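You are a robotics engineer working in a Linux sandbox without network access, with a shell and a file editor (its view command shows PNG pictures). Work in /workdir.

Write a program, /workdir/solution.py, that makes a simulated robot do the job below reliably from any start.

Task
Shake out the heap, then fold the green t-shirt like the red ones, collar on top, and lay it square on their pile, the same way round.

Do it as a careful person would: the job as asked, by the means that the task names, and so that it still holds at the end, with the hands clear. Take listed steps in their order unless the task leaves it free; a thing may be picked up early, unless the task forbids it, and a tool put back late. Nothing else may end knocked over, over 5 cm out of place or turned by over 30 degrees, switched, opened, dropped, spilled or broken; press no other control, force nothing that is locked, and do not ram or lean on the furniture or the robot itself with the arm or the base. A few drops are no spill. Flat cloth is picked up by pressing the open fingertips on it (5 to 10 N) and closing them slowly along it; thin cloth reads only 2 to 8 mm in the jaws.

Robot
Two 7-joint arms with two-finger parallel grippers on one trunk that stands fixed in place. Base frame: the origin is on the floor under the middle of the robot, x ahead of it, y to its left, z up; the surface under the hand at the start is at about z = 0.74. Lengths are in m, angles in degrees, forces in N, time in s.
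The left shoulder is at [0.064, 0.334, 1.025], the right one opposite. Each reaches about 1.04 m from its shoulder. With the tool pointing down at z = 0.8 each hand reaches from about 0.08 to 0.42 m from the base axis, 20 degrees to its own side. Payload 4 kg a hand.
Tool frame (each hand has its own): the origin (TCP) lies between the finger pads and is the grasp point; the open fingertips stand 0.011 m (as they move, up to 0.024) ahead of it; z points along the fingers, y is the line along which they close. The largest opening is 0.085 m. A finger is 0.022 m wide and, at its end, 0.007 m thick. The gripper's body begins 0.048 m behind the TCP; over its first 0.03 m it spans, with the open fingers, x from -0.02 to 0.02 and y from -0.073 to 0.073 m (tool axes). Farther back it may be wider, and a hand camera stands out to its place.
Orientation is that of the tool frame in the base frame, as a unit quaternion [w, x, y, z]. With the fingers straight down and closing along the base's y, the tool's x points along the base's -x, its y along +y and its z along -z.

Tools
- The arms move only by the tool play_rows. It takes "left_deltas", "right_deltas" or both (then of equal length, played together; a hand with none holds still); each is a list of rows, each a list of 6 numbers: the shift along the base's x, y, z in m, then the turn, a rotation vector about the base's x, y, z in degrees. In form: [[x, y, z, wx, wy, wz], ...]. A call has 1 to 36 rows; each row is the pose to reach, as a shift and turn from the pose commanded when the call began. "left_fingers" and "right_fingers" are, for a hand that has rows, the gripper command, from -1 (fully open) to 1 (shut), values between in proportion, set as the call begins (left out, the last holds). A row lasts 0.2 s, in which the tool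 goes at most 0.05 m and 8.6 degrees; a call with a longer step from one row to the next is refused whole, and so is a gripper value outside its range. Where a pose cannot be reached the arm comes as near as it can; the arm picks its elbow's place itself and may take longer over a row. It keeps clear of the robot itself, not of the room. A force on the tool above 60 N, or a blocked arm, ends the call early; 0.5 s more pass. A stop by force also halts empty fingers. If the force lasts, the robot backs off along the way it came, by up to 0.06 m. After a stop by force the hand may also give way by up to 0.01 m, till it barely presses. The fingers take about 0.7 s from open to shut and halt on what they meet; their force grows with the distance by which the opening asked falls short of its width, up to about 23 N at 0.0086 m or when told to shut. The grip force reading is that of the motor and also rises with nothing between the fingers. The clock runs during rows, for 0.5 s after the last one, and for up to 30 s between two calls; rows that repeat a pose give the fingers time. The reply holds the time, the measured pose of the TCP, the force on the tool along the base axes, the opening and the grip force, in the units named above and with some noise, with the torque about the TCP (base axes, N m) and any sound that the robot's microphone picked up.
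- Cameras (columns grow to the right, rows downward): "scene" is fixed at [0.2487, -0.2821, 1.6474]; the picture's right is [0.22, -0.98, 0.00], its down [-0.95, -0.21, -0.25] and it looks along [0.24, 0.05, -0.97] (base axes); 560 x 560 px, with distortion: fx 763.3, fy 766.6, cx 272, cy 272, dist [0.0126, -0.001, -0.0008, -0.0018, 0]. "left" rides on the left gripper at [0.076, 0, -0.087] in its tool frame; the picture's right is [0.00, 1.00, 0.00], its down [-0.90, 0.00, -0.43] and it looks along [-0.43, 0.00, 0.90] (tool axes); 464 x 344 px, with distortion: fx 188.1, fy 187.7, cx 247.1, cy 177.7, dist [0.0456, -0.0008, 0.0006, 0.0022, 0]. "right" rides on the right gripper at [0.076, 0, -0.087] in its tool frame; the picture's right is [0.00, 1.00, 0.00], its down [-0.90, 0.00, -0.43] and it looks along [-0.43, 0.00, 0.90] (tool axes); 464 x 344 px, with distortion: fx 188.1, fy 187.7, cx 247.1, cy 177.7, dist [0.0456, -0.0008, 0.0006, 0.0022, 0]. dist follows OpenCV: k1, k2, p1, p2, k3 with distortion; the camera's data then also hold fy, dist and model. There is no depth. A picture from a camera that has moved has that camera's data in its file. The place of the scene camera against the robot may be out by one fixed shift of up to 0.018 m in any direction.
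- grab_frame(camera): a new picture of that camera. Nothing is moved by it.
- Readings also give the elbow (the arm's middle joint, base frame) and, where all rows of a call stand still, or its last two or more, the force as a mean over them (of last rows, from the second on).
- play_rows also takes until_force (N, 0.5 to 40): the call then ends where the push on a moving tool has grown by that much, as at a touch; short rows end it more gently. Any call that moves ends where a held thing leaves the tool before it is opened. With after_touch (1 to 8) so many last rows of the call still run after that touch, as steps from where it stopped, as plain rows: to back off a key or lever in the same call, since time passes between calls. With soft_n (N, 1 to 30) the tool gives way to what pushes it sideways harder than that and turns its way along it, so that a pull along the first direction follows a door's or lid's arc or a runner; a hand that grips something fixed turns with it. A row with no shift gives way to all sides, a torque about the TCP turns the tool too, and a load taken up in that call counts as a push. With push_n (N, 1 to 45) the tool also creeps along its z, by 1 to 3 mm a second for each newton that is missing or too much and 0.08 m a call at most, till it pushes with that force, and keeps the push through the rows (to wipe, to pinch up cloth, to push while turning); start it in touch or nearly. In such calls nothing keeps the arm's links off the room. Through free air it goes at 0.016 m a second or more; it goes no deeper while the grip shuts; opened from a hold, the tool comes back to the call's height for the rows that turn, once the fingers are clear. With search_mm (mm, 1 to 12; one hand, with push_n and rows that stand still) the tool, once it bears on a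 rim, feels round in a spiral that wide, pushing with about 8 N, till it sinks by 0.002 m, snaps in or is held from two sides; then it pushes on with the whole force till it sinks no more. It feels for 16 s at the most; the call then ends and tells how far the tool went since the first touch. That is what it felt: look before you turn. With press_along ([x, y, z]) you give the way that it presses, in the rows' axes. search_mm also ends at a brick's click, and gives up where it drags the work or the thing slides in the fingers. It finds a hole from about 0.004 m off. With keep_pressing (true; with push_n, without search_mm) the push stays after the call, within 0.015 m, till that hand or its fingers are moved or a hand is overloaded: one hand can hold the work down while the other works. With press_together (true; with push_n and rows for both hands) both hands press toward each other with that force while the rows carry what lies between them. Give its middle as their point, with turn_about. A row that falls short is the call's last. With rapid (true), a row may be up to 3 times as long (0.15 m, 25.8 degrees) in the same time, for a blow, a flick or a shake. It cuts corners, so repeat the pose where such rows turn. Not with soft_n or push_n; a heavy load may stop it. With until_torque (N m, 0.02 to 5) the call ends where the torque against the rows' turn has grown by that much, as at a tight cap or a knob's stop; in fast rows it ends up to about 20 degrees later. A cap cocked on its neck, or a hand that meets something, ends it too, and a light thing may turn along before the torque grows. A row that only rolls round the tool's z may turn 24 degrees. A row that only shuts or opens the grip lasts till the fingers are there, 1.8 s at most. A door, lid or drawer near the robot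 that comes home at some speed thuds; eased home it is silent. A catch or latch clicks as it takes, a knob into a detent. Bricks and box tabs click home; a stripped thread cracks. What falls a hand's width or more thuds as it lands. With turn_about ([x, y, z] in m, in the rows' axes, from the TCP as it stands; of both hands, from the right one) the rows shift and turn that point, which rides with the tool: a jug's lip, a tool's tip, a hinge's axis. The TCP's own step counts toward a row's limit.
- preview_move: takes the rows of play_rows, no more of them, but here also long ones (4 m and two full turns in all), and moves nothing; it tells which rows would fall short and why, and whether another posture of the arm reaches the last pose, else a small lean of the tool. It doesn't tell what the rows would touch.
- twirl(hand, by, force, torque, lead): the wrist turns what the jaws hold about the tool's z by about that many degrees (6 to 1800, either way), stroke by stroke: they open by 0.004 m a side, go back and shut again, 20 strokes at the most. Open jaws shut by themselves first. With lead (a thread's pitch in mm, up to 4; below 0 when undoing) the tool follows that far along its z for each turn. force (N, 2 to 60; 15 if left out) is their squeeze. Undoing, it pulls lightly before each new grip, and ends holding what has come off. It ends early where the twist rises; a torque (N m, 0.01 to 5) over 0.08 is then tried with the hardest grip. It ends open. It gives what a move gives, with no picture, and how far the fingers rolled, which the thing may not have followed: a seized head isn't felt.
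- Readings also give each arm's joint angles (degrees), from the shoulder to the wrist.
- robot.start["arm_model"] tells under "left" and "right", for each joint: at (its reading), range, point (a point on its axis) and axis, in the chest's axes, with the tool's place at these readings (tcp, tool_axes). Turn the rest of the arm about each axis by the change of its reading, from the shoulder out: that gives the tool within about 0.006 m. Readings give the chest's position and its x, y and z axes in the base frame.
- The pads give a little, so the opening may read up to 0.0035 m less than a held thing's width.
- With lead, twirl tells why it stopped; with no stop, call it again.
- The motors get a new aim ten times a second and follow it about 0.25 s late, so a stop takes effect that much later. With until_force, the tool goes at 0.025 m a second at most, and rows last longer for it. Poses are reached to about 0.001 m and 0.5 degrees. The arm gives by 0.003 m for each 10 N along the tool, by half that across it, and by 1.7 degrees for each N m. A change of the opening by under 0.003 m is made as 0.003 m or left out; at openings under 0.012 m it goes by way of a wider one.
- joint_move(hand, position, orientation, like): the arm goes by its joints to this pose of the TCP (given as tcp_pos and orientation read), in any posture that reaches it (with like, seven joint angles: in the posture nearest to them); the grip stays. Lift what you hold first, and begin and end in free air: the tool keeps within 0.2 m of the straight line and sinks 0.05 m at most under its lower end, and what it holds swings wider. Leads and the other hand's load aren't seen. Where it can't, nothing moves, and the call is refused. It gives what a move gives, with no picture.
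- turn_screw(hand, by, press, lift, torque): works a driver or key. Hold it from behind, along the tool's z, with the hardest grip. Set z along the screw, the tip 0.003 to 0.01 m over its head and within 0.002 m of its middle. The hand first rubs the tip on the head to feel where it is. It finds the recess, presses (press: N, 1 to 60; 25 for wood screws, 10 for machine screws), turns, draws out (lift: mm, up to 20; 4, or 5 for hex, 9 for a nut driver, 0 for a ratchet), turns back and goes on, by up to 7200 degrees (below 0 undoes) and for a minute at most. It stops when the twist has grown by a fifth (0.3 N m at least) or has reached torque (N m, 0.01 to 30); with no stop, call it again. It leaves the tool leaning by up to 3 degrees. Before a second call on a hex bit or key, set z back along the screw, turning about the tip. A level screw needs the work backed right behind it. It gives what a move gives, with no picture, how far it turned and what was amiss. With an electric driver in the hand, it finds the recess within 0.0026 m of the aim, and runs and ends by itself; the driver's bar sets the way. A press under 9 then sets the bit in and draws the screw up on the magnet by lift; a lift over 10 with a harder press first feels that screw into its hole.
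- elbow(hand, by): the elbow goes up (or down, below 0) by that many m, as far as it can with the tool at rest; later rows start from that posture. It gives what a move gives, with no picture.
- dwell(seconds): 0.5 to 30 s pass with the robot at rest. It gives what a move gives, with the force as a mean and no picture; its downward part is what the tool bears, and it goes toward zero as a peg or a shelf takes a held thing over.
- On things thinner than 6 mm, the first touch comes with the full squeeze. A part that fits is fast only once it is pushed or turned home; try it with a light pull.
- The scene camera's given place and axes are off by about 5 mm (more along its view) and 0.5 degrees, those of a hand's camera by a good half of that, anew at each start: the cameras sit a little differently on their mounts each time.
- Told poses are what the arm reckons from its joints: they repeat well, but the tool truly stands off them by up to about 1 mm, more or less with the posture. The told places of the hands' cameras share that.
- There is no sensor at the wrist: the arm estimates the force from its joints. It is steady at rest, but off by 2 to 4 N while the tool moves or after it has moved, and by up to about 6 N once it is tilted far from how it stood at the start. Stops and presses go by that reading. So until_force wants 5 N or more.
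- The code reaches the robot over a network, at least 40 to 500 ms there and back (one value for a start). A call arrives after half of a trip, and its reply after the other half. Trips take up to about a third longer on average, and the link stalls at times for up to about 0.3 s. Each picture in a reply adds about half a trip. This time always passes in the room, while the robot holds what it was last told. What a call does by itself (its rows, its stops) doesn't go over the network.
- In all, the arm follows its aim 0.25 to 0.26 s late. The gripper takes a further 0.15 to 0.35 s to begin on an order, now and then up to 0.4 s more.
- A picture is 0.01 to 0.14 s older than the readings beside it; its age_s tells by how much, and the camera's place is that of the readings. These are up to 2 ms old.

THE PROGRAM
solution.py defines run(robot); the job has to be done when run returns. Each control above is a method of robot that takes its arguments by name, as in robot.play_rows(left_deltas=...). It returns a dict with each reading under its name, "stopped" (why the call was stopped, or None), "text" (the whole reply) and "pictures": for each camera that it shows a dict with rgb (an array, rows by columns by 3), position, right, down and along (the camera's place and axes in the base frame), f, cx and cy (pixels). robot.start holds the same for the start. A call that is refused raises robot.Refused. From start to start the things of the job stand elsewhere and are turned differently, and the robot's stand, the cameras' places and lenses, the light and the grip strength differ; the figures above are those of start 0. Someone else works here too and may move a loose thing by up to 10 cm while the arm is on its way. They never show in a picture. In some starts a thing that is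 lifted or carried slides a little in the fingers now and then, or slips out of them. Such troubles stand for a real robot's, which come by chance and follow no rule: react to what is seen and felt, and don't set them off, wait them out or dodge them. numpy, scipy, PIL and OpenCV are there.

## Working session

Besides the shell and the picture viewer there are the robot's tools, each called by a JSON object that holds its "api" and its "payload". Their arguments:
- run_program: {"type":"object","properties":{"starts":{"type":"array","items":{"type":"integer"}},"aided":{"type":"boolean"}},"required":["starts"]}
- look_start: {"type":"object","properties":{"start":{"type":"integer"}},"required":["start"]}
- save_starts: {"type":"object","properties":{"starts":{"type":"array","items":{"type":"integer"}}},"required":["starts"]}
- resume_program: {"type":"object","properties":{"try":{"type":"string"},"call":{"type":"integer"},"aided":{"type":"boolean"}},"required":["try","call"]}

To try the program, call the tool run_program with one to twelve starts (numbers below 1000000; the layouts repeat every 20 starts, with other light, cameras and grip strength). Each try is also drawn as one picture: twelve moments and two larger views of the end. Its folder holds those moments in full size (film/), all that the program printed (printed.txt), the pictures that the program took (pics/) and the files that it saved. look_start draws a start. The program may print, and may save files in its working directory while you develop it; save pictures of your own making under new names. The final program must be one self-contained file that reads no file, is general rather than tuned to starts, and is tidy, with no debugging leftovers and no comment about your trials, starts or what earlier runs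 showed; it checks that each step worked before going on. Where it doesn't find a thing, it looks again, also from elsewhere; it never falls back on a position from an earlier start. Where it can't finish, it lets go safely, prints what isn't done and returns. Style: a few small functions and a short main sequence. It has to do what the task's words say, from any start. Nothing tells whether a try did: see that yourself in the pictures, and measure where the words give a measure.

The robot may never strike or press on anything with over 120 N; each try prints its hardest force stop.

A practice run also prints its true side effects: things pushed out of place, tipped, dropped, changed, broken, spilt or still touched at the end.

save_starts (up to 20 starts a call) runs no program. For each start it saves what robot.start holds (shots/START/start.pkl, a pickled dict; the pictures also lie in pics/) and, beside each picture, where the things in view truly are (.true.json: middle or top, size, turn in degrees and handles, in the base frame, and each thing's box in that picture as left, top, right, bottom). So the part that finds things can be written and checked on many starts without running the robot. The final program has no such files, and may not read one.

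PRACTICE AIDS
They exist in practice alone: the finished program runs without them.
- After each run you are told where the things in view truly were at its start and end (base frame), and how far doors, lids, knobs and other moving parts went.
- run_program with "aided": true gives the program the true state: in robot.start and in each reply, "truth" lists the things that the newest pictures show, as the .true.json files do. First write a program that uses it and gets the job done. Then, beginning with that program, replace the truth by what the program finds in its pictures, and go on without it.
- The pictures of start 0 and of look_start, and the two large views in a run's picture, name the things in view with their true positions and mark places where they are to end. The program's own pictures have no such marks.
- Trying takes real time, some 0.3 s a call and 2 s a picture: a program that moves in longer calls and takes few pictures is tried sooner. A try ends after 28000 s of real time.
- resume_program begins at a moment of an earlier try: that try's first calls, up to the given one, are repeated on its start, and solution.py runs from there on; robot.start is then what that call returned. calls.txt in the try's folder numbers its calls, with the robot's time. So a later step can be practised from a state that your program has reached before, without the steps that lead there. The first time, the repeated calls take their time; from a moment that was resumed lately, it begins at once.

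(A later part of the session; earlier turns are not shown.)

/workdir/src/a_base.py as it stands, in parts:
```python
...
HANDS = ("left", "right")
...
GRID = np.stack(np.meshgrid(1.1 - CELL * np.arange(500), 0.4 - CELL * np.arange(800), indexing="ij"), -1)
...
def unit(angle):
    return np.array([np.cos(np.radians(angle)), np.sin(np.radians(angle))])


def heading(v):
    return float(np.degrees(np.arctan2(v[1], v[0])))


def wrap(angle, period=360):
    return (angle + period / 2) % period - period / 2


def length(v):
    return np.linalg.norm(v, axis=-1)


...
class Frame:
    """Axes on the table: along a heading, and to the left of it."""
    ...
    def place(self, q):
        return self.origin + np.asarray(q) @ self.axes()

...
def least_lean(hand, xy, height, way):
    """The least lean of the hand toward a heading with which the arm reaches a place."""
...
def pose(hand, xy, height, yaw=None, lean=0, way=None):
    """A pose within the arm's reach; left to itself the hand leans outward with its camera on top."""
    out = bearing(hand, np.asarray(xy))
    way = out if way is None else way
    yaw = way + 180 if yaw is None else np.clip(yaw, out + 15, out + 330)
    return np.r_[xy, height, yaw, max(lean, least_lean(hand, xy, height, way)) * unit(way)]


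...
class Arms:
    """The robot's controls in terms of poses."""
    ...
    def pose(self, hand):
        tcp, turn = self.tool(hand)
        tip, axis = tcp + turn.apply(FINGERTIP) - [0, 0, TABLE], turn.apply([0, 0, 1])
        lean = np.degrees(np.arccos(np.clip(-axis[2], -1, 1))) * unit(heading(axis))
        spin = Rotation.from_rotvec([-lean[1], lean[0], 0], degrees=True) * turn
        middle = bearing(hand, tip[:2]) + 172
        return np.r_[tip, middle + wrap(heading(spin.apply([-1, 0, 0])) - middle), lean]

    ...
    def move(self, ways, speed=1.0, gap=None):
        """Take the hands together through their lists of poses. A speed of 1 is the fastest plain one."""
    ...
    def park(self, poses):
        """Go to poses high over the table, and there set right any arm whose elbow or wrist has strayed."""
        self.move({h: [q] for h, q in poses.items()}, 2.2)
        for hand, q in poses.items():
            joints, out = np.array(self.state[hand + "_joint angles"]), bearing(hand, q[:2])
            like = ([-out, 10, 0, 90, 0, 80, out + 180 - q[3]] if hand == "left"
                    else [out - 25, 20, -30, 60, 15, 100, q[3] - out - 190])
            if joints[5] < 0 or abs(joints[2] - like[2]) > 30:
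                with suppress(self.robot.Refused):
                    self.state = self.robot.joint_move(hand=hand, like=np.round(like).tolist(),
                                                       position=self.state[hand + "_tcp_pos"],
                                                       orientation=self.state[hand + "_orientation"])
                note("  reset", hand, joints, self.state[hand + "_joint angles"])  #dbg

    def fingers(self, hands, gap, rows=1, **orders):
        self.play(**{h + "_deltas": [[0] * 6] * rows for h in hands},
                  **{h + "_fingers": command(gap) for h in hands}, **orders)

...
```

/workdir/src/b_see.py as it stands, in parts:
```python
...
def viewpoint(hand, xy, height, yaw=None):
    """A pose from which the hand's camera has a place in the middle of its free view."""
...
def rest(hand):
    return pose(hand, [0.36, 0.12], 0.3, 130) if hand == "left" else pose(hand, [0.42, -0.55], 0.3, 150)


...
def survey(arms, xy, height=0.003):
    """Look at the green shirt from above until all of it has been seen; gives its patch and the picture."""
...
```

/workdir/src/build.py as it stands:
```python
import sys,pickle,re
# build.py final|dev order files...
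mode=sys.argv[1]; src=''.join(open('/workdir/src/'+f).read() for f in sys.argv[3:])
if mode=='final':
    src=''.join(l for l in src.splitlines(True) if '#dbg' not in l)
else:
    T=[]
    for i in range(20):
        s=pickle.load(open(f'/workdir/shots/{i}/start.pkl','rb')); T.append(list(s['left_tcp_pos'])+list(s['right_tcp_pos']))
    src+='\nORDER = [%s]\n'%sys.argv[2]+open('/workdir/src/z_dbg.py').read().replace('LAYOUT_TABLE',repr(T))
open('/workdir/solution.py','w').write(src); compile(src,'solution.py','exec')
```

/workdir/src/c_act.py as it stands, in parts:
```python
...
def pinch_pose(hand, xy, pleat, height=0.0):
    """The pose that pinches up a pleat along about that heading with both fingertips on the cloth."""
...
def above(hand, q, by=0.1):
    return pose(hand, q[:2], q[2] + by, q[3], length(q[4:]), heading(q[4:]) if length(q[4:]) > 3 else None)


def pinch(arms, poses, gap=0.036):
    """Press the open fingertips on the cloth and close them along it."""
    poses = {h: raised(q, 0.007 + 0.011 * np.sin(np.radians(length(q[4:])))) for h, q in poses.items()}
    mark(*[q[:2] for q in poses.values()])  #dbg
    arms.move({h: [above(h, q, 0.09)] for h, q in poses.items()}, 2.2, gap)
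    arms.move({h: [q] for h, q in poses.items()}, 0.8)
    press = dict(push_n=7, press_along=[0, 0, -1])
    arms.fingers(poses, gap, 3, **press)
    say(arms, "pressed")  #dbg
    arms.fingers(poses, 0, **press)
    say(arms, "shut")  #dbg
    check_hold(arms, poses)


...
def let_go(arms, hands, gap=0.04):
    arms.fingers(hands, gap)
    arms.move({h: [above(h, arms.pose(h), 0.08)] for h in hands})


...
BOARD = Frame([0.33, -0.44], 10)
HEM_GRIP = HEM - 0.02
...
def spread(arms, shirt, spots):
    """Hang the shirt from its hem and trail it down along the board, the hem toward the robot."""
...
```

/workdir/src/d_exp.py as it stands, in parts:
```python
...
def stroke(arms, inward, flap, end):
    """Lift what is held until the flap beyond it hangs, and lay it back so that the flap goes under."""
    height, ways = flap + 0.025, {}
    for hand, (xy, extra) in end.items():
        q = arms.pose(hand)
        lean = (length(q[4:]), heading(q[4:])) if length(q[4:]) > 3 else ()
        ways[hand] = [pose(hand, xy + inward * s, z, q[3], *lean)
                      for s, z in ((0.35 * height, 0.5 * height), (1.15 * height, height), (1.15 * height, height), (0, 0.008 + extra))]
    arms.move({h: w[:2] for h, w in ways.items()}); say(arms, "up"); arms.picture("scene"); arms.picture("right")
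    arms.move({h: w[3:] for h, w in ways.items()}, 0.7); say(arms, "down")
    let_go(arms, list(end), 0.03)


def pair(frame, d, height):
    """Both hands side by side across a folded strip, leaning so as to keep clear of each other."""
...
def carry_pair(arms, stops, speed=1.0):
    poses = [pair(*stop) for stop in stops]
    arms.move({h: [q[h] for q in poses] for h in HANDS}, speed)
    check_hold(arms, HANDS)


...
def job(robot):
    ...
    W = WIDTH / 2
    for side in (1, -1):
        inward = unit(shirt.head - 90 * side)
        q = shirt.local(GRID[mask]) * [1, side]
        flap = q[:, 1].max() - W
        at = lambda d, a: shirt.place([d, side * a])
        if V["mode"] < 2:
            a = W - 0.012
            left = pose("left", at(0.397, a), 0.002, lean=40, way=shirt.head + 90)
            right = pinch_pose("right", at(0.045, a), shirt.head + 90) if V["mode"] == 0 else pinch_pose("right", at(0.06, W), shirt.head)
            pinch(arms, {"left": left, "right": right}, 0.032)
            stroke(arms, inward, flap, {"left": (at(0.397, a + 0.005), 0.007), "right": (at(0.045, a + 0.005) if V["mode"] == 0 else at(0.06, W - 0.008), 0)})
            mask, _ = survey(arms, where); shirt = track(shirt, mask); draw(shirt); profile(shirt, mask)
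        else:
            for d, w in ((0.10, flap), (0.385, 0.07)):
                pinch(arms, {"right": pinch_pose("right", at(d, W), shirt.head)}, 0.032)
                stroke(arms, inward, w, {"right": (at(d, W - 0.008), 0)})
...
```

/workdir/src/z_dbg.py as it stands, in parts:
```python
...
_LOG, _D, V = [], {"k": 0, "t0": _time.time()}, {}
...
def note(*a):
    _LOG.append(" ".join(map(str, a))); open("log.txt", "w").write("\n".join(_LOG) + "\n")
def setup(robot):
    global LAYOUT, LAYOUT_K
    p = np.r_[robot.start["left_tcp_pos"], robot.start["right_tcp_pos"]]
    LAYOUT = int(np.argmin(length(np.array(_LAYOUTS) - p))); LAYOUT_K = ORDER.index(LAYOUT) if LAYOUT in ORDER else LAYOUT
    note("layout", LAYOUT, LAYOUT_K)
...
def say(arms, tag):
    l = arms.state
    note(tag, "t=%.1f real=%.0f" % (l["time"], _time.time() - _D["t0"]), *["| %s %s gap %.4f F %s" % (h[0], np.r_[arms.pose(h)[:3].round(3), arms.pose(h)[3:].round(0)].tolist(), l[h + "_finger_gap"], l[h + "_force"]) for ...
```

View /workdir/start0/pics/000_scene.png

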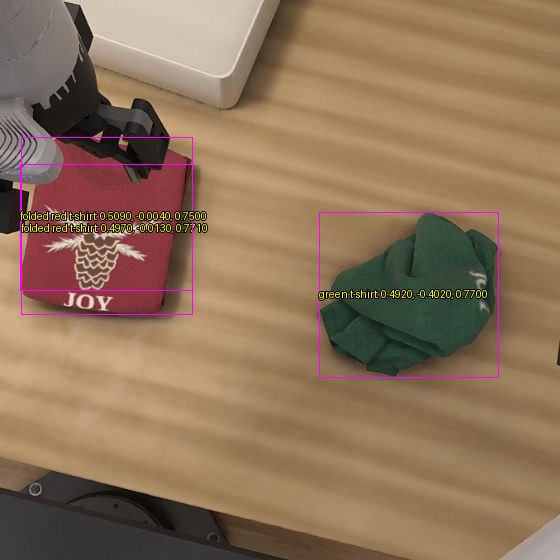

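```bash
cd /workdir/src; python - <<'E'
s=open('d_exp.py').read()
s=s.replace('left = pose("left", at(0.397, a), 0.002, lean=40, way=shirt.head + 90)','left = pose("left", at(0.397, a), 0.002, lean=least_lean("left", at(0.397, a), 0.05, wrap(shirt.head + 90)), way=wrap(shirt.head + 90))')
open('d_exp.py','w').write(s)
E
python build.py dev 0,1,2,3,4,5,6,7,8,9,10,11 a_base.py b_see.py c_act.py d_exp.py; for n in 0 1 2 3; do echo == $n; python /tmp/t2.py $n; done; cat /tmp/dry/log.txt | tail -30
```

```text
== 0
odd [ 52.  49. -19.  85.   5.   6.  15.] [ -0.  51.  -3.  56.   2.  73. -82.] [ 0.34 -0.36  0.88] [ 0.69 -0.32  0.89]
near arms 0.07 [ 0.34 -0.35  0.86] [ 0.68 -0.29  0.86] ['play', 'move', 'pinch', 'job']
near arms 0.10 [ 0.34 -0.35  0.77] [ 0.68 -0.29  0.77] ['play', 'move', 'pinch', 'job']
near arms 0.10 [ 0.34 -0.35  0.77] [ 0.68 -0.29  0.77] ['play', 'fingers', 'pinch', 'job']
near arms 0.10 [ 0.34 -0.35  0.77] [ 0.68 -0.29  0.77] ['play', 'fingers', 'pinch', 'job']
near arms 0.11 [ 0.36 -0.48  0.88] [ 0.71 -0.43  0.89] ['play', 'move', 'stroke', 'w']
near arms 0.10 [ 0.33 -0.35  0.78] [ 0.68 -0.29  0.77] ['play', 'move', 'stroke', 'w']
near arms 0.10 [ 0.33 -0.35  0.78] [ 0.68 -0.29  0.77] ['play', 'fingers', 'let_go', 'stroke']
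near arms 0.07 [ 0.33 -0.35  0.86] [ 0.68 -0.29  0.85] ['play', 'move', 'let_go', 'stroke']
dry ok 111.95000000000006
== 1
odd [ 52.  49. -19.  85.   5.   6.  15.] [ -4.  49. -11.  61.   9.  71.   4.] [ 0.34 -0.36  0.88] [ 0.67 -0.32  0.89]
near arms 0.08 [ 0.34 -0.35  0.86] [ 0.67 -0.29  0.86] ['play', 'move', 'pinch', 'job']
near arms 0.12 [ 0.34 -0.35  0.77] [ 0.67 -0.29  0.77] ['play', 'move', 'pinch', 'job']
near arms 0.12 [ 0.34 -0.35  0.77] [ 0.67 -0.29  0.77] ['play', 'fingers', 'pinch', 'job']
near arms 0.11 [ 0.34 -0.35  0.77] [ 0.67 -0.29  0.77] ['play', 'fingers', 'pinch', 'job']
near arms 0.12 [ 0.36 -0.48  0.88] [ 0.69 -0.43  0.89] ['play', 'move', 'stroke', 'w']
near arms 0.11 [ 0.33 -0.35  0.78] [ 0.67 -0.29  0.77] ['play', 'move', 'stroke', 'w']
near arms 0.11 [ 0.33 -0.35  0.78] [ 0.67 -0.29  0.77] ['play', 'fingers', 'let_go', 'stroke']
near arms 0.08 [ 0.33 -0.35  0.86] [ 0.67 -0.29  0.85] ['play', 'move', 'let_go', 'stroke']
dry ok 111.95000000000006
== 2
dry ok 131.25
== 3
odd [ 52.  49. -19.  85.   5.   6.  15.] [ -0.  51.  -3.  56.   2.  73. -82.] [ 0.34 -0.36  0.88] [ 0.69 -0.32  0.89]
near arms 0.07 [ 0.34 -0.35  0.86] [ 0.68 -0.29  0.86] ['play', 'move', 'pinch', 'job']
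near arms 0.10 [ 0.34 -0.35  0.77] [ 0.68 -0.29  0.77] ['play', 'move', 'pinch', 'job']
near arms 0.10 [ 0.34 -0.35  0.77] [ 0.68 -0.29  0.77] ['play', 'fingers', 'pinch', 'job']
near arms 0.10 [ 0.34 -0.35  0.77] [ 0.68 -0.29  0.77] ['play', 'fingers', 'pinch', 'job']
near arms 0.11 [ 0.36 -0.48  0.88] [ 0.71 -0.43  0.89] ['play', 'move', 'stroke', 'w']
near arms 0.10 [ 0.33 -0.35  0.78] [ 0.68 -0.29  0.77] ['play', 'move', 'stroke', 'w']
near arms 0.10 [ 0.33 -0.35  0.78] [ 0.68 -0.29  0.77] ['play', 'fingers', 'let_go', 'stroke']
near arms 0.07 [ 0.33 -0.35  0.86] [ 0.68 -0.29  0.85] ['play', 'move', 'let_go', 'stroke']
dry ok 96.70000000000005
view v04_survey.png t=38.0
fit m0.35 o0.02 a0.090 top 0.08 hem 0.68 up 0 spreads 0 [ 0.641 -0.706] 109
pressed t=42.0 real=1 | l [0.64, -0.286, 0.016, 163.0, 36.0, -11.0] gap 0.0360 F [0, 0, 7.0] | r [0.384, -0.372, 0.009, 199.0, -0.0, -0.0] gap 0.0360 F [0, 0, 7.0]
shut t=42.8 real=1 | l [0.64, -0.286, 0.016, 163.0, 36.0, -11.0] gap 0.0040 F [0, 0, 7.0] | r [0.384, -0.372, 0.009, 199.0, -0.0, -0.0] gap 0.0040 F [0, 0, 7.0]
laid t=53.6 real=1 | l [0.331, -0.303, 0.008, 244.0, 1.0, -3.0] gap 0.0040 F [0, 0, 7.0] | r [0.378, -0.569, 0.008, 280.0, 0.0, 0.0] gap 0.0040 F [0, 0, 7.0]
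  reset right [-6. 12.  5. 64. -1. 99. 11.] [-33.0, 14.0, -34.0, 63.0, 9.0, 99.0, 2.0]
view v05_survey.png t=57.3
fit m0.79 o0.01 a0.133 top 0.97 hem 0.99 up 1 spreads 1 [ 0.742 -0.367] 190
pressed t=61.6 real=1 | l [0.365, -0.516, 0.017, 100.0, 8.0, -43.0] gap 0.0320 F [0, 0, 7.0] | r [0.711, -0.455, 0.007, 100.0, 0.0, -0.0] gap 0.0320 F [0, 0, 7.0]
shut t=62.3 real=1 | l [0.365, -0.516, 0.017, 100.0, 8.0, -43.0] gap 0.0040 F [0, 0, 7.0] | r [0.711, -0.455, 0.007, 100.0, 0.0, -0.0] gap 0.0040 F [0, 0, 7.0]
up t=63.9 real=1 | l [0.341, -0.381, 0.124, 100.0, 8.0, -43.0] gap 0.0040 F [0, 0, 7.0] | r [0.687, -0.32, 0.124, 100.0, -0.0, 0.0] gap 0.0040 F [0, 0, 7.0]
down t=65.6 real=1 | l [0.366, -0.521, 0.015, 100.0, 8.0, -44.0] gap 0.0040 F [0, 0, 7.0] | r [0.712, -0.46, 0.008, 100.0, 0.0, 0.0] gap 0.0040 F [0, 0, 7.0]
view v06_survey.png t=69.3
edge 1 [0.095 0.095 0.095 0.095 0.095 0.094 0.095 0.094]
edge -1 [0.167 0.19  0.19  0.158 0.156 0.158 0.156 0.155]
pressed t=73.3 real=1 | l [0.336, -0.356, 0.011, 100.0, 2.0, -13.0] gap 0.0320 F [0, 0, 7.0] | r [0.683, -0.294, 0.007, 100.0, 0.0, -0.0] gap 0.0320 F [0, 0, 7.0]
shut t=74.1 real=1 | l [0.336, -0.356, 0.011, 100.0, 2.0, -13.0] gap 0.0040 F [0, 0, 7.0] | r [0.683, -0.294, 0.007, 100.0, 0.0, -0.0] gap 0.0040 F [0, 0, 7.0]
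up t=75.6 real=1 | l [0.36, -0.49, 0.123, 100.0, 7.0, -38.0] gap 0.0040 F [0, 0, 7.0] | r [0.707, -0.428, 0.123, 100.0, 0.0, 0.0] gap 0.0040 F [0, 0, 7.0]
down t=77.4 real=1 | l [0.335, -0.351, 0.015, 100.0, 2.0, -13.0] gap 0.0040 F [0, 0, 7.0] | r [0.682, -0.289, 0.008, 100.0, 0.0, 0.0] gap 0.0040 F [0, 0, 7.0]
view v07_survey.png t=80.8
edge 1 [0.094 0.094 0.094 0.094 0.094 0.093 0.094 0.094]
edge -1 [0.094 0.094 0.095 0.094 0.095 0.093 0.094 0.095]
strip [ 0.531 -0.405] 10.049348831176758 [0.409 0.189]
pressed t=84.9 real=1 | l [0.499, -0.344, 0.016, 100.0, 4.0, -25.0] gap 0.0360 F [0, 0, 7.0] | r [0.521, -0.472, 0.011, 100.0, 0.0, 0.0] gap 0.0360 F [0, 0, 7.0]
shut t=85.6 real=1 | l [0.499, -0.344, 0.016, 100.0, 4.0, -25.0] gap 0.0040 F [0, 0, 7.0] | r [0.521, -0.472, 0.011, 100.0, 0.0, 0.0] gap 0.0040 F [0, 0, 7.0]
hung t=87.6 real=1 | l [0.499, -0.344, 0.298, 100.0, 7.0, -38.0] gap 0.0040 F [0, 0, 7.0] | r [0.521, -0.472, 0.298, 100.0, -0.0, -0.0] gap 0.0040 F [0, 0, 7.0]
laid t=93.3 real=1 | l [0.354, 0.047, 0.056, 100.0, 2.0, -12.0] gap 0.0040 F [0, 0, 7.0] | r [0.376, -0.081, 0.056, 100.0, -2.0, 12.0] gap 0.0040 F [0, 0, 7.0]
  reset right [-24.  15.  10.  85.  -3.  80.   4.] [-56.0, 19.0, -34.0, 84.0, 11.0, 80.0, -9.0]
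view v08_end.png t=96.7
end t=96.7 real=1 | l [0.432, 0.005, 0.3, 170.0, -0.0, 0.0] gap 0.0350 F [0, 0, 7.0] | r [0.42, -0.55, 0.3, 150.0, -0.0, 0.0] gap 0.0350 F [0, 0, 7.0]
```

```bash
cd /workdir/src; cat p_phantom.py; cat ../dev/kin.py
```

```text
def check_hold(arms, hands): pass
def reset(arms, hand, swivel):
    q = np.array(arms.state[hand + "_joint angles"]); tcp = np.array(arms.state[hand + "_tcp_pos"])
    like = q.copy(); b = bearing(hand, tcp[:2]) * (1 if hand == "right" else -1)
    like[0] = b - swivel; like[2] = -swivel; like[4] = swivel; like[1] = abs(q[1])
    try: arms.state = arms.robot.joint_move(hand=hand, position=list(tcp), orientation=arms.state[hand + "_orientation"], like=like.tolist())
    except arms.robot.Refused as e: note("refused", e)
    note("reset", hand, q, like.round(0), arms.state[hand + "_joint angles"], arms.state["time"])
def attempt(arms, tag, f):
    note("=====", tag)
    arms.move({"left": [rest("left")], "right": [viewpoint("right", BOARD.place([0.2, 0]), 0.44, 180)]}, 2.2)
    if V["swivel"] is not None: reset(arms, "right", V["swivel"]); reset(arms, "left", 0)
    try: f()
    except Mishap as e:
        note("MISHAP", e); say(arms, "mishap")
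        try: let_go(arms, HANDS)
        except Mishap: pass
def run(robot):
    arms = Arms(robot); setup(robot); V.update(stretch=0, joints=1, swivel=(None, 0, 30)[LAYOUT_K % 3])
    mask, rgb = survey(arms, BOARD.place([0.2, 0]))
    pinch(arms, {"right": pinch_pose("right", GRID[mask].mean(0), 0, 0.04)})
    q = arms.pose("right")
    arms.move({"right": [above("right", q, 0.25), pose("right", [0.6, -0.95], 0.3), pose("right", [0.6, -1.0], 0.06)]}); let_go(arms, ["right"])
    note(arms.state["text"])
    def sp(o, h, grip, *a):
        s = Frame(o, h); spread(arms, s, sorted([s.place(grip * [1, k]) for k in (1, -1)], key=lambda p: p @ unit(-80)), *a)
    attempt(arms, "S1", lambda: sp([0.446, -0.627], 40, SHOULDER_GRIP, 0.36, 0.45, 0.05))
    attempt(arms, "S2", lambda: sp([0.46, -0.363], 311, SHOULDER_GRIP, 0.36, 0.45, 0.05))
    attempt(arms, "H1", lambda: sp([0.767, -0.5], 175, HEM_GRIP, 0.396, -0.01, 0.41))
    attempt(arms, "H2", lambda: sp(BOARD.origin, BOARD.head, HEM_GRIP, 0.396, -0.04, 0.41))
    def diag():
        pinch(arms, {"right": pinch_pose("right", np.array([0.5, -0.4]), 30, 0.004)}); q = arms.pose("right")
        arms.move({"right": [above("right", q, 0.18), pose("right", LANE.origin, 0.58, q[3], 32)]}); shake(arms, ["right"]); say(arms, "shaken")
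        arms.move({"right": [pose("right", LANE.place([0.29, 0]), 0.26, q[3]), pose("right", LANE.place([0.57, 0]), 0.02, q[3])]})
        arms.move({"left": [viewpoint("left", LANE.place([0.17, 0]), 0.33)]}, 2.2)
        pinch(arms, {"left": pinch_pose("left", np.array([0.6, -0.41]), -100, 0.003)}); span = held_line(arms)[1]
        hang(arms, np.array([0.35, -0.47]), -4, 0.41, span); say(arms, "hung")
        carry(arms, [([0.62, -0.27 - span / 2], -8, 0.015)], span); say(arms, "laid"); let_go(arms, HANDS)
    attempt(arms, "diag", diag)
    def pair(frame, d, half, height):
        return {"left": pose("left", frame.place([d, half]), height, lean=32, way=frame.head - 90),
                "right": pose("right", frame.place([d, -half]), height, frame.head + 90)}
    def halve():
        pinch(arms, pair(BOARD, 0.41, 0.065, 0.003))
        carry(arms, [(xy, BOARD.head, z + 0.014) for xy, z in arc(BOARD.place([0.41, 0]), BOARD.place([0.05, 0]))], 0.13, lean=32); say(arms, "halved")
        let_go(arms, HANDS, 0.03)
    attempt(arms, "halve", halve)
    def transfer(s, pile):
        bundle = Frame(BOARD.place([0.12, 0]), BOARD.head); L = 0.222; top = 0.1
        pinch(arms, pair(bundle, s * (L / 2 - (0.015 if s > 0 else 0.04)), 0.065, 0.008), 0.04)
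        carry(arms, [(bundle.place([0, 0]), bundle.head, 0.12), (bundle.place([-s * 0.08, 0]), bundle.head, L + 0.08)], 0.13, lean=32); say(arms, "hung")
        carry(arms, [(pile.place([s * 0.12, 0]), pile.head, L + 0.09), (pile.place([s * 0.12, 0]), pile.head, top + L - 0.045)], 0.13, lean=32); say(arms, "over")
        carry(arms, [(pile.place([-s * (0.1145 - (0.012 if s > 0 else 0.035)), 0]), pile.head, top)], 0.13, 0.7, lean=32); say(arms, "laid")
        let_go(arms, HANDS)
    for s in (1, -1):
        for pile in (Frame([0.58, -0.047], 28), Frame([0.377, -0.014], 25), Frame([0.485, 0.107], 15), Frame([0.41, 0.07], -10), Frame([0.56, 0.1], -10)):
            attempt(arms, "transfer %d %s" % (s, pile.origin), lambda: transfer(s, pile))
def arc(start, end, rise=0.85, n=6):
    t = np.linspace(0, np.pi, n + 1)[1:]
    return [((start + end) / 2 + (start - end) / 2 * np.cos(a), rise * length(end - start) / 2 * np.sin(a)) for a in t]
import numpy as np, pickle
from scipy.spatial.transform import Rotation as Rot
from scipy.optimize import least_squares
from lib import ori
S=pickle.load(open('/workdir/shots/0/start.pkl','rb')); M=S['arm_model']; CH=np.array([0,0,1.025])
def fk(h,q,full=False):
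    m=M[h]; R=np.eye(3); t=np.zeros(3); pts=[]; axs=[]
    for a,p,d in zip(np.array(m['axis']),np.array(m['point']),np.radians(np.array(q)-m['at'])):
        a=a/np.linalg.norm(a); pts.append(R@p+t+CH); axs.append(R@a)
        K=np.array([[0,-a[2],a[1]],[a[2],0,-a[0]],[-a[1],a[0],0]]); Q=np.eye(3)+np.sin(d)*K+(1-np.cos(d))*K@K
        t=t+R@(p-Q@p); R=R@Q
    P=R@m['tcp']+t+CH; O=R@np.array(m['tool_axes']).T
    return (P,O,np.array(pts),np.array(axs)) if full else (P,O)
def ik(h,p,R,q0,iters=60):
    q=np.array(q0,float); lo,hi=np.array(M[h]['range']).T; Rm=R.as_matrix()
    for i in range(iters):
        P,O,pts,axs=fk(h,q,True)
        e=np.r_[p-P,0.3*Rot.from_matrix(Rm@O.T).as_rotvec()]
        if np.linalg.norm(e)<3e-4: break
        J=np.vstack([np.cross(axs,P-pts).T,0.3*axs.T])
        act=np.ones(7,bool)
        for k in range(3):
            Ja=J*act; dq=np.degrees(Ja.T@np.linalg.solve(Ja@Ja.T+1e-4*np.eye(6),e))
            bad=((q>=hi-1e-6)&(dq>0))|((q<=lo+1e-6)&(dq<0))
            if not bad.any(): break
            act&=~bad
        dq*=min(1,10/max(abs(dq).max(),1e-9)); q=np.clip(q+dq,lo,hi)
    return q,np.linalg.norm(e)
def follow(h,way,q0,verbose=True):
    q=np.array(q0,float); P,O=fk(h,q); cur=(P,Rot.from_matrix(O))
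    for p,R in way:
        p=np.array(p,float); rv=(R*cur[1].inv()).as_rotvec(); n=max(1,int(max(np.linalg.norm(p-cur[0])/0.04,np.linalg.norm(rv)/0.14))+1); worst=0
        for k in range(1,n+1):
            q,e=ik(h,cur[0]+(p-cur[0])*k/n,Rot.from_rotvec(rv*k/n)*cur[1],q,15); worst=max(worst,e)
        cur=(p,R)
        if verbose: print(h,p,'err %.3f worst %.3f'%(e,worst),q.round(0),'elbow',fk(h,q,True)[2][3].round(2))
    return q
if __name__=='__main__':
    print(fk('left',[36.2, 22.7, -6.7, 39.8, 2.8, 117.4, 138.9]))
    for h in M:
        P,O,pts,axs=fk(h,M[h]['at'],True); print(np.linalg.norm(pts[3]-pts[1]),np.linalg.norm(pts[5]-pts[3]),np.linalg.norm(pts[5]-P))
    follow('right',[([.45,-.38,.76],ori(0)),([.45,-.38,1.0],ori(90)),([.45,-.38,1.1],ori(180)),([.5,-.35,1.45],ori(180,70,0)),([.55,-.35,1.55],ori(180,90,0))],S['right_joint angles'])
    follow('right',[([.45,-.38,.76],ori(0)),([.45,-.38,1.1],ori(0)),([.55,-.35,1.45],ori(0,70,0)),([.6,-.35,1.55],ori(0,90,0))],S['right_joint angles'])
    follow('left',[([.45,0,1.1],ori(90)),([.45,0,1.1],ori(90,60,-90)),([.45,0.1,1.15],ori(90,110,-90)),([.45,-.35,.85],ori(90,80,-75))],S['left_joint angles'])
    follow('left',[([.45,0,1.1],ori(0)),([.4,0.1,1.1],ori(-40,65,-40)),([.4,0.1,1.1],ori(-60,65,-60))],S['left_joint angles'])
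```

```bash
cd /workdir/src; python - <<'E'
s=open('d_exp.py').read()
s=s.replace('''        lean = (length(q[4:]), heading(q[4:])) if length(q[4:]) > 3 else ()
''','''        lean = (0, heading(q[4:])) if length(q[4:]) > 3 else ()
''')
s=s.replace('''        ways[hand] = [pose(hand, xy + inward * s, z, q[3], *lean)
''','''        ways[hand] = [pose(hand, xy + inward * s, z, q[3], *lean)
''')
open('d_exp.py','w').write(s)
E
cat > p_ph2.py <<'E'

def check_hold(arms, hands): pass
def attempt(arms, tag, f):
    note("=====", tag)
    arms.park({"left": rest("left"), "right": viewpoint("right", BOARD.place([0.2, 0]), 0.44, 180)})
    try: f()
    except Mishap as e:
        note("MISHAP", e); say(arms, "mishap")
        try: let_go(arms, HANDS)
        except Mishap: pass
def run(robot):
    arms = Arms(robot); setup(robot); V.update(joints=1)
    mask, rgb = survey(arms, BOARD.place([0.2, 0]))
    pinch(arms, {"right": pinch_pose("right", GRID[mask].mean(0), 0, 0.04)})
    q = arms.pose("right")
    arms.move({"right": [above("right", q, 0.25), pose("right", [0.6, -0.95], 0.3), pose("right", [0.6, -1.0], 0.06)]}); let_go(arms, ["right"])
    shirt = Frame(BOARD.place([0.418, 0]), BOARD.head + 180); W = 0.093
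    def two(side, mode):
        at = lambda d, a: shirt.place([d, side * a]); a = W - 0.012; way = wrap(shirt.head + 90)
        left = pose("left", at(0.397, a), 0.002, lean=least_lean("left", at(0.397, a), 0.05, way), way=way)
        right = pinch_pose("right", at(0.045, a), shirt.head + 90) if mode == 0 else pinch_pose("right", at(0.06, W), shirt.head)
        pinch(arms, {"left": left, "right": right}, 0.032)
        stroke(arms, unit(shirt.head - 90 * side), 0.1, {"left": (at(0.397, a + 0.005), 0.007), "right": (at(0.045, a + 0.005), 0)})
    def sp():
        s = Frame([0.767, -0.5], 175); spread(arms, s, sorted([s.place(HEM_GRIP * [1, k]) for k in (1, -1)], key=lambda p: p @ unit(-80)))
    attempt(arms, "spread", sp)
    for side in (1, -1): attempt(arms, "two %d" % side, lambda: two(side, LAYOUT_K % 2))
    def lift():
        strip = Frame(BOARD.place([0.209, 0]), BOARD.head); d = -0.017; L = 0.208
        pinch(arms, pair(strip, d, 0.004), 0.036)
        carry_pair(arms, [(strip, d, 0.12), (strip, d, L + 0.09)]); say(arms, "hung")
    attempt(arms, "lift", lift)
E
python build.py dev 0,1 a_base.py b_see.py c_act.py d_exp.py p_ph2.py
```

```text
(no output)
```

{"api": "run_program", "payload": {"starts": [0,1], "aided": true}}

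```text
start 0: the program ran to its end; ended at 109 s after 51 calls; force stops 0; side effects: none; picture: runs/014_start0/film.png
truly, at the start (base frame, m): green t-shirt middle [0.492, -0.402, 0.77], its own corners (two of the hem, then the upper outer ends) [[0.562, -0.394, 0.742], [0.507, -0.401, 0.741], [0.455, -0.301, 0.741], [0.551, -0.478, 0.741]], the middle of its top edge [0.405, -0.376, 0.744], 20% lying open; folded red t-shirt middle [0.497, -0.013, 0.771], turned -83.0 degrees; folded red t-shirt middle [0.509, -0.004, 0.75], turned -86.0 degrees
truly, at the end (base frame, m): green t-shirt middle [0.612, -1.003, 0.772], its own corners (two of the hem, then the upper outer ends) [[0.669, -1.006, 0.75], [0.631, -1.005, 0.775], [0.62, -0.924, 0.741], [0.687, -1.012, 0.741]], the middle of its top edge [0.596, -1.0, 0.742], 17% lying open; folded red t-shirt middle [0.497, -0.013, 0.771], turned -83.0 degrees; folded red t-shirt middle [0.509, -0.004, 0.75], turned -86.0 degrees
truly, parts that move: red mailer right inner wall turns from 90 (shut) to 0 (open) degrees: 0 at the start, 0 to 0 on the way, 0 at the end; red mailer right wall top turns from 90 (shut) to 0 (open) degrees: 0 at the start, 0 to 0 on the way, 0 at the end

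start 1: the program ran to its end; ended at 103 s after 47 calls; force stops 0; side effects: none; picture: runs/014_start1/film.png
truly, at the start (base frame, m): green t-shirt middle [0.491, -0.403, 0.77], its own corners (two of the hem, then the upper outer ends) [[0.562, -0.395, 0.742], [0.507, -0.401, 0.741], [0.455, -0.301, 0.741], [0.551, -0.478, 0.741]], the middle of its top edge [0.405, -0.376, 0.744], 20% lying open; folded red t-shirt middle [0.429, 0.011, 0.771], turned -70.0 degrees; folded red t-shirt middle [0.437, 0.021, 0.75], turned -73.0 degrees; address label middle [0.408, 0.26, 0.815], turned -90.0 degrees; label feeder middle [0.451, 0.26, 0.777], turned -90.0 degrees
truly, at the end (base frame, m): green t-shirt middle [0.606, -0.99, 0.771], its own corners (two of the hem, then the upper outer ends) [[0.63, -1.01, 0.749], [0.622, -0.964, 0.757], [0.54, -0.941, 0.741], [0.675, -1.035, 0.741]], the middle of its top edge [0.592, -1.016, 0.742], 16% lying open; folded red t-shirt middle [0.429, 0.011, 0.771], turned -70.0 degrees
truly, parts that move: red mailer right inner wall turns from 90 (shut) to 0 (open) degrees: 0 at the start, 0 to 0 on the way, 0 at the end
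```

```bash
cd /workdir; for n in 0 1; do echo; grep -v "truth\|^view" runs/014_start$n/log.txt | cut -c1-260 | tail -32; done
```

```text
layout 0 0
pressed t=7.9 real=25 | l [0.36, 0.12, 0.3, 130.0, -0.0, 0.0] gap 0.0851 F [-0.4, -0.3, 0.5] | r [0.487, -0.396, 0.039, 180.0, 0.0, 0.0] gap 0.0360 F [1.2, 1.8, 1.8] [43, 8, 9, 95, -1, 78, 16] [-21, 38, -17, 107, 17, 38, -7]
shut t=12.2 real=80 | l [0.36, 0.12, 0.3, 130.0, -0.0, 0.0] gap 0.0851 F [-0.4, -0.3, 0.4] | r [0.487, -0.396, 0.021, 180.0, -0.0, 0.0] gap 0.0063 F [-0.8, 1.5, 6.3] [43, 8, 9, 95, -1, 78, 16] [-20, 40, -16, 108, 18, 35, -7]
===== spread
pressed t=29.2 real=161 | l [0.381, -0.332, 0.001, 86.0, -1.0, -13.0] gap 0.0363 F [0.7, 1.3, 0.6] | r [0.359, -0.6, 0.001, 85.0, 0.0, 0.0] gap 0.0360 F [0.9, 0.8, 0.8] [59, 66, -4, 48, -4, 55, 36] [-42, 38, 0, 115, -1, 27, -52]
shut t=31.1 real=165 | l [0.381, -0.332, 0.002, 86.0, -1.0, -13.0] gap 0.0000 F [-3.6, 3.3, 7.6] | r [0.359, -0.599, 0.0, 85.0, 0.0, 0.0] gap 0.0000 F [-0.2, 1.4, 4.7] [59, 66, -4, 48, -4, 55, 36] [-42, 38, 1, 115, -1, 27, -52]
laid t=44.4 real=183 | l [0.333, -0.304, 0.009, 100.0, 1.0, -3.0] gap 0.0000 F [0.7, 0.2, 0.1] | r [0.378, -0.568, 0.008, 100.0, 0.0, -0.0] gap 0.0000 F [0.6, -0.4, 0.5] [68, 65, 3, 47, -3, 65, 14] [-39, 37, -3, 116, 4, 27, -47]
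===== two 1
pressed t=56.3 real=195 | l [0.365, -0.516, 0.007, 100.0, 8.0, -44.0] gap 0.0320 F [-2.6, 1.2, -0.2] | r [0.712, -0.455, -0.0, 100.0, 0.0, 0.0] gap 0.0320 F [0.5, 1.0, 4.0] [64, 73, -7, 48, -16, 16, 30] [-14, 65, -7, 50, 7, 65, -73]
shut t=57.8 real=197 | l [0.364, -0.517, 0.007, 100.0, 8.0, -44.0] gap 0.0000 F [-2.9, 2.0, 3.1] | r [0.713, -0.456, 0.0, 100.0, 0.0, -0.0] gap 0.0000 F [-0.5, 0.9, 6.0] [64, 73, -7, 48, -16, 16, 31] [-14, 65, -7, 51, 7, 65, -73]
up t=60.2 real=200 | l [0.34, -0.379, 0.12, 100.0, 3.0, -18.0] gap 0.0000 F [-1.0, 1.1, 0.0] | r [0.686, -0.318, 0.121, 100.0, -0.0, 0.0] gap 0.0000 F [-0.3, 0.7, -0.9] [68, 57, 5, 47, -10, 58, 18] [-2, 52, -6, 56, 5, 73, -84]
down t=63.2 real=205 | l [0.366, -0.521, 0.016, 100.0, 8.0, -44.0] gap 0.0000 F [-0.6, -0.8, -0.8] | r [0.713, -0.459, 0.008, 100.0, 0.0, -0.0] gap 0.0000 F [0.3, -0.4, -0.4] [64, 73, -8, 47, -15, 17, 30] [-13, 64, -6, 50, 6, 66, -72]
===== two -1
  move ['left', 'right'] speed 2.2 miss 0.032 None [[66.2, 53.2, 1.8, 55.0, -5.6, 58.4, 15.2], [5.6, 51.8, 6.3, 59.5, -5.7, 68.9, -79.4]] 
  move ['left', 'right'] speed 1.0 miss 0.025 None [[66.2, 53.9, 1.5, 54.3, -5.6, 57.9, 15.6], [5.2, 51.8, 4.9, 59.7, -4.0, 68.5, -81.0]] 
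pressed t=79.3 real=222 | l [0.336, -0.357, 0.002, 100.0, 2.0, -13.0] gap 0.0327 F [-2.2, 0.4, -0.1] | r [0.683, -0.295, -0.0, 100.0, -0.0, -0.0] gap 0.0327 F [-0.8, 0.5, 5.6] [49, 77, -61, 48, 63, 66, -12] [5, 59, 5, 64, -5, 58, -80]
shut t=81.6 real=224 | l [0.336, -0.357, 0.002, 100.0, 2.0, -13.0] gap 0.0000 F [0.2, 3.6, 6.7] | r [0.684, -0.296, 0.0, 100.0, 0.0, -0.0] gap 0.0000 F [-1.3, 1.1, 6.8] [49, 77, -61, 48, 63, 66, -12] [5, 59, 5, 64, -5, 57, -80]
up t=83.3 real=226 | l [0.36, -0.494, 0.119, 100.0, 6.0, -39.0] gap 0.0000 F [1.2, -0.1, 0.3] | r [0.707, -0.432, 0.121, 100.0, -0.0, -0.0] gap 0.0000 F [-0.3, 1.5, 1.0] [49, 74, -64, 46, 68, 44, -13] [-7, 56, 5, 46, -4, 78, -69]
down t=85.6 real=231 | l [0.336, -0.351, 0.016, 100.0, 2.0, -12.0] gap 0.0000 F [-0.6, -1.2, -0.5] | r [0.682, -0.291, 0.008, 100.0, -0.0, -0.0] gap 0.0000 F [-0.3, 0.6, 1.2] [49, 76, -61, 48, 62, 67, -12] [6, 58, 6, 64, -6, 58, -80]
  move ['left', 'right'] speed 1.0 miss 0.067 None [[49.3, 74.5, -60.8, 47.8, 60.8, 68.2, -11.1], [6.3, 55.0, 6.0, 62.6, -5.4, 62.8, -80.1]] 
MISHAP an arm fell short
mishap t=87.9 real=233 | l [0.337, -0.351, 0.029, 100.0, 2.0, -12.0] gap 0.0300 F [0.1, 1.3, -0.4] | r [0.682, -0.29, 0.048, 100.0, -0.0, -0.0] gap 0.0300 F [-0.8, 0.5, -0.5] [49, 74, -61, 48, 61, 68, -11] [6, 55, 6, 63, -5, 63, -80]
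  move ['left', 'right'] speed 1.0 miss 0.055 None [[49.3, 72.4, -61.1, 47.4, 59.5, 69.7, -10.7], [6.4, 52.3, 6.4, 60.5, -5.3, 67.5, -80.2]] 
===== lift
  reset left [-20.6  31.7 -88.8  92.7  31.8  87.  -19.5] [31.3, 8.3, -3.9, 94.2, 0.6, 77.3, 15.0]
pressed t=104.4 real=250 | l [0.508, -0.343, 0.004, 100.0, 5.0, -26.0] gap 0.0360 F [1.2, -0.8, -0.5] | r [0.531, -0.471, 0.002, 100.0, 0.0, -0.0] gap 0.0360 F [-0.4, 0.4, 0.8] [47, 70, -13, 46, -1, 42, 31] [-24, 46, -11, 97, 12, 39, -74]
shut t=105.8 real=252 | l [0.508, -0.343, 0.004, 100.0, 5.0, -26.0] gap 0.0000 F [0.5, 0.3, -0.2] | r [0.531, -0.471, 0.001, 100.0, 0.0, -0.0] gap 0.0000 F [-0.1, 1.4, 1.2] [47, 69, -13, 47, -1, 41, 31] [-24, 46, -11, 97, 12, 38, -74]
hung t=108.6 real=255 | l [0.508, -0.342, 0.296, 100.0, 7.0, -39.0] gap 0.0000 F [-0.6, -0.9, -3.2] | r [0.53, -0.471, 0.296, 100.0, 0.0, -0.0] gap 0.0000 F [0.0, 0.9, 0.2] [41, 48, -20, 47, -5, 52, 32] [-25, 26, -14, 71, 6, 84, -68]

layout 1 1
pressed t=7.9 real=24 | l [0.36, 0.119, 0.3, 130.0, 0.0, -0.0] gap 0.0853 F [1.1, 0.2, 1.6] | r [0.494, -0.397, 0.04, 180.0, -0.0, -0.0] gap 0.0359 F [-0.8, -0.8, 0.8] [54, 8, 22, 95, -3, 78, 19] [-29, 41, -31, 106, 30, 42, -18]
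shut t=13.6 real=94 | l [0.36, 0.119, 0.3, 130.0, 0.0, -0.0] gap 0.0853 F [1.0, 0.3, 1.9] | r [0.495, -0.397, 0.017, 180.0, 0.0, -0.0] gap 0.0076 F [-0.6, 0.2, 6.4] [54, 8, 22, 95, -3, 78, 19] [-28, 43, -29, 106, 32, 39, -20]
===== spread
pressed t=32.1 real=180 | l [0.381, -0.332, 0.002, 85.0, -1.0, -13.0] gap 0.0359 F [-1.6, 0.4, -0.9] | r [0.359, -0.599, 0.0, 85.0, -0.0, 0.0] gap 0.0356 F [-0.3, -1.0, 0.1] [62, 66, 5, 48, -15, 56, 41] [-48, 39, -9, 114, 12, 28, -64]
shut t=33.5 real=182 | l [0.382, -0.332, 0.002, 85.0, -1.0, -13.0] gap 0.0000 F [-1.8, 1.7, 2.6] | r [0.359, -0.6, -0.0, 85.0, -0.0, 0.0] gap 0.0000 F [-0.6, -0.5, 0.8] [62, 66, 5, 48, -15, 56, 41] [-48, 39, -9, 114, 12, 28, -65]
laid t=47.0 real=197 | l [0.331, -0.303, 0.007, 101.0, 1.0, -3.0] gap 0.0000 F [1.4, 0.4, 0.9] | r [0.378, -0.568, 0.009, 101.0, 0.0, -0.0] gap 0.0000 F [-1.1, -0.8, 0.6] [71, 65, 13, 48, -13, 65, 19] [-48, 38, -15, 115, 19, 29, -61]
===== two 1
pressed t=59.4 real=212 | l [0.364, -0.517, 0.007, 100.0, 8.0, -43.0] gap 0.0321 F [2.5, 1.1, -0.1] | r [0.699, -0.469, -0.001, 190.0, -0.0, -0.0] gap 0.0321 F [-3.3, -0.5, 4.6] [67, 73, 0, 48, -30, 18, 39] [-25, 68, -35, 53, 35, 68, 5]
shut t=61.3 real=214 | l [0.364, -0.517, 0.007, 100.0, 8.0, -44.0] gap 0.0000 F [0.7, 5.4, 6.6] | r [0.7, -0.471, -0.0, 190.0, 0.0, 0.0] gap 0.0000 F [-1.2, -2.4, 7.3] [66, 73, -1, 48, -30, 18, 39] [-25, 68, -35, 53, 35, 68, 6]
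up t=63.7 real=217 | l [0.342, -0.38, 0.118, 100.0, 4.0, -18.0] gap 0.0000 F [1.8, -0.2, -1.9] | r [0.685, -0.318, 0.119, 190.0, -0.0, 0.0] gap 0.0000 F [-0.8, -0.9, -0.6] [72, 58, 15, 47, -20, 59, 22] [-13, 56, -37, 56, 31, 77, -7]
down t=67.1 real=222 | l [0.364, -0.52, 0.014, 100.0, 7.0, -44.0] gap 0.0000 F [1.9, 1.1, -0.8] | r [0.713, -0.458, 0.009, 190.0, 0.0, 0.0] gap 0.0000 F [-2.5, -0.1, 0.2] [66, 73, -2, 48, -28, 18, 39] [-23, 68, -35, 49, 34, 71, 5]
===== two -1
pressed t=79.7 real=237 | l [0.336, -0.356, 0.001, 100.0, 2.0, -13.0] gap 0.0327 F [0.7, -0.6, 0.0] | r [0.666, -0.286, -0.001, 190.0, 0.0, 0.0] gap 0.0327 F [-1.5, -0.7, 0.9] [70, 65, 11, 50, -16, 53, 21] [-12, 62, -34, 68, 35, 60, -16]
shut t=81.5 real=240 | l [0.335, -0.357, 0.002, 100.0, 2.0, -13.0] gap 0.0000 F [-2.2, 2.2, 7.0] | r [0.667, -0.285, -0.0, 190.0, 0.0, 0.0] gap 0.0000 F [-3.1, -0.8, 8.4] [70, 65, 10, 50, -16, 53, 21] [-11, 62, -34, 68, 35, 60, -16]
up t=84.0 real=245 | l [0.363, -0.492, 0.118, 100.0, 7.0, -40.0] gap 0.0000 F [-0.3, 1.1, -0.5] | r [0.706, -0.432, 0.119, 190.0, -0.0, -0.0] gap 0.0000 F [-0.4, 0.0, -0.2] [67, 62, 2, 49, -20, 32, 27] [-21, 60, -37, 46, 32, 82, 5]
down t=87.4 real=250 | l [0.335, -0.353, 0.016, 100.0, 2.0, -11.0] gap 0.0000 F [0.1, 0.1, -2.5] | r [0.683, -0.292, 0.009, 190.0, 0.0, 0.0] gap 0.0000 F [-1.2, 0.4, -0.2] [71, 65, 11, 47, -15, 58, 20] [-11, 63, -35, 63, 34, 63, -13]
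===== lift
pressed t=98.5 real=261 | l [0.508, -0.343, 0.005, 100.0, 4.0, -26.0] gap 0.0359 F [1.0, 2.7, -1.4] | r [0.53, -0.471, 0.005, 100.0, -0.0, -0.0] gap 0.0359 F [-1.6, -0.8, 1.0] [54, 69, 7, 47, -27, 44, 44] [-27, 46, -17, 96, 19, 40, -79]
shut t=100.0 real=263 | l [0.508, -0.343, 0.004, 100.0, 4.0, -26.0] gap 0.0000 F [0.7, 2.6, 0.0] | r [0.53, -0.471, 0.003, 100.0, -0.0, -0.0] gap 0.0000 F [-1.2, -1.0, 1.0] [54, 69, 7, 47, -27, 44, 44] [-27, 46, -17, 96, 19, 40, -79]
hung t=102.9 real=267 | l [0.507, -0.343, 0.296, 100.0, 7.0, -39.0] gap 0.0000 F [2.1, 0.9, -1.6] | r [0.53, -0.471, 0.297, 100.0, 0.0, -0.0] gap 0.0000 F [-0.9, 0.1, 1.0] [50, 46, 4, 48, -29, 54, 43] [-30, 27, -22, 71, 10, 84, -71]
```

```bash
cd /workdir/src; python - <<'E'
s=open('a_base.py').read()
s=s.replace('''abs(joints[2] - like[2]) > 30:''','''abs(joints[2] - like[2]) > (30 if hand == "left" else 15):''')
open('a_base.py','w').write(s)
s=open('c_act.py').read()
s=s.replace("arms.fingers(poses, gap, 3, **press)","arms.fingers(poses, gap, 6, **press)")
open('c_act.py','w').write(s)
E
python build.py dev 0,1,2,3,4,5,6,7,8,9,10,11 a_base.py b_see.py c_act.py d_exp.py; for n in 0 4; do echo == $n; python /tmp/t2.py $n | tail -3; done
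```

```text
== 0
near arms 0.10 [ 0.33 -0.35  0.78] [ 0.68 -0.29  0.77] ['play', 'fingers', 'let_go', 'stroke']
near arms 0.07 [ 0.33 -0.35  0.86] [ 0.68 -0.29  0.85] ['play', 'move', 'let_go', 'stroke']
dry ok 116.15000000000005
== 4
near arms 0.11 [ 0.33 -0.35  0.78] [ 0.67 -0.29  0.77] ['play', 'fingers', 'let_go', 'stroke']
near arms 0.09 [ 0.33 -0.35  0.86] [ 0.67 -0.29  0.85] ['play', 'move', 'let_go', 'stroke']
dry ok 100.30000000000004
```

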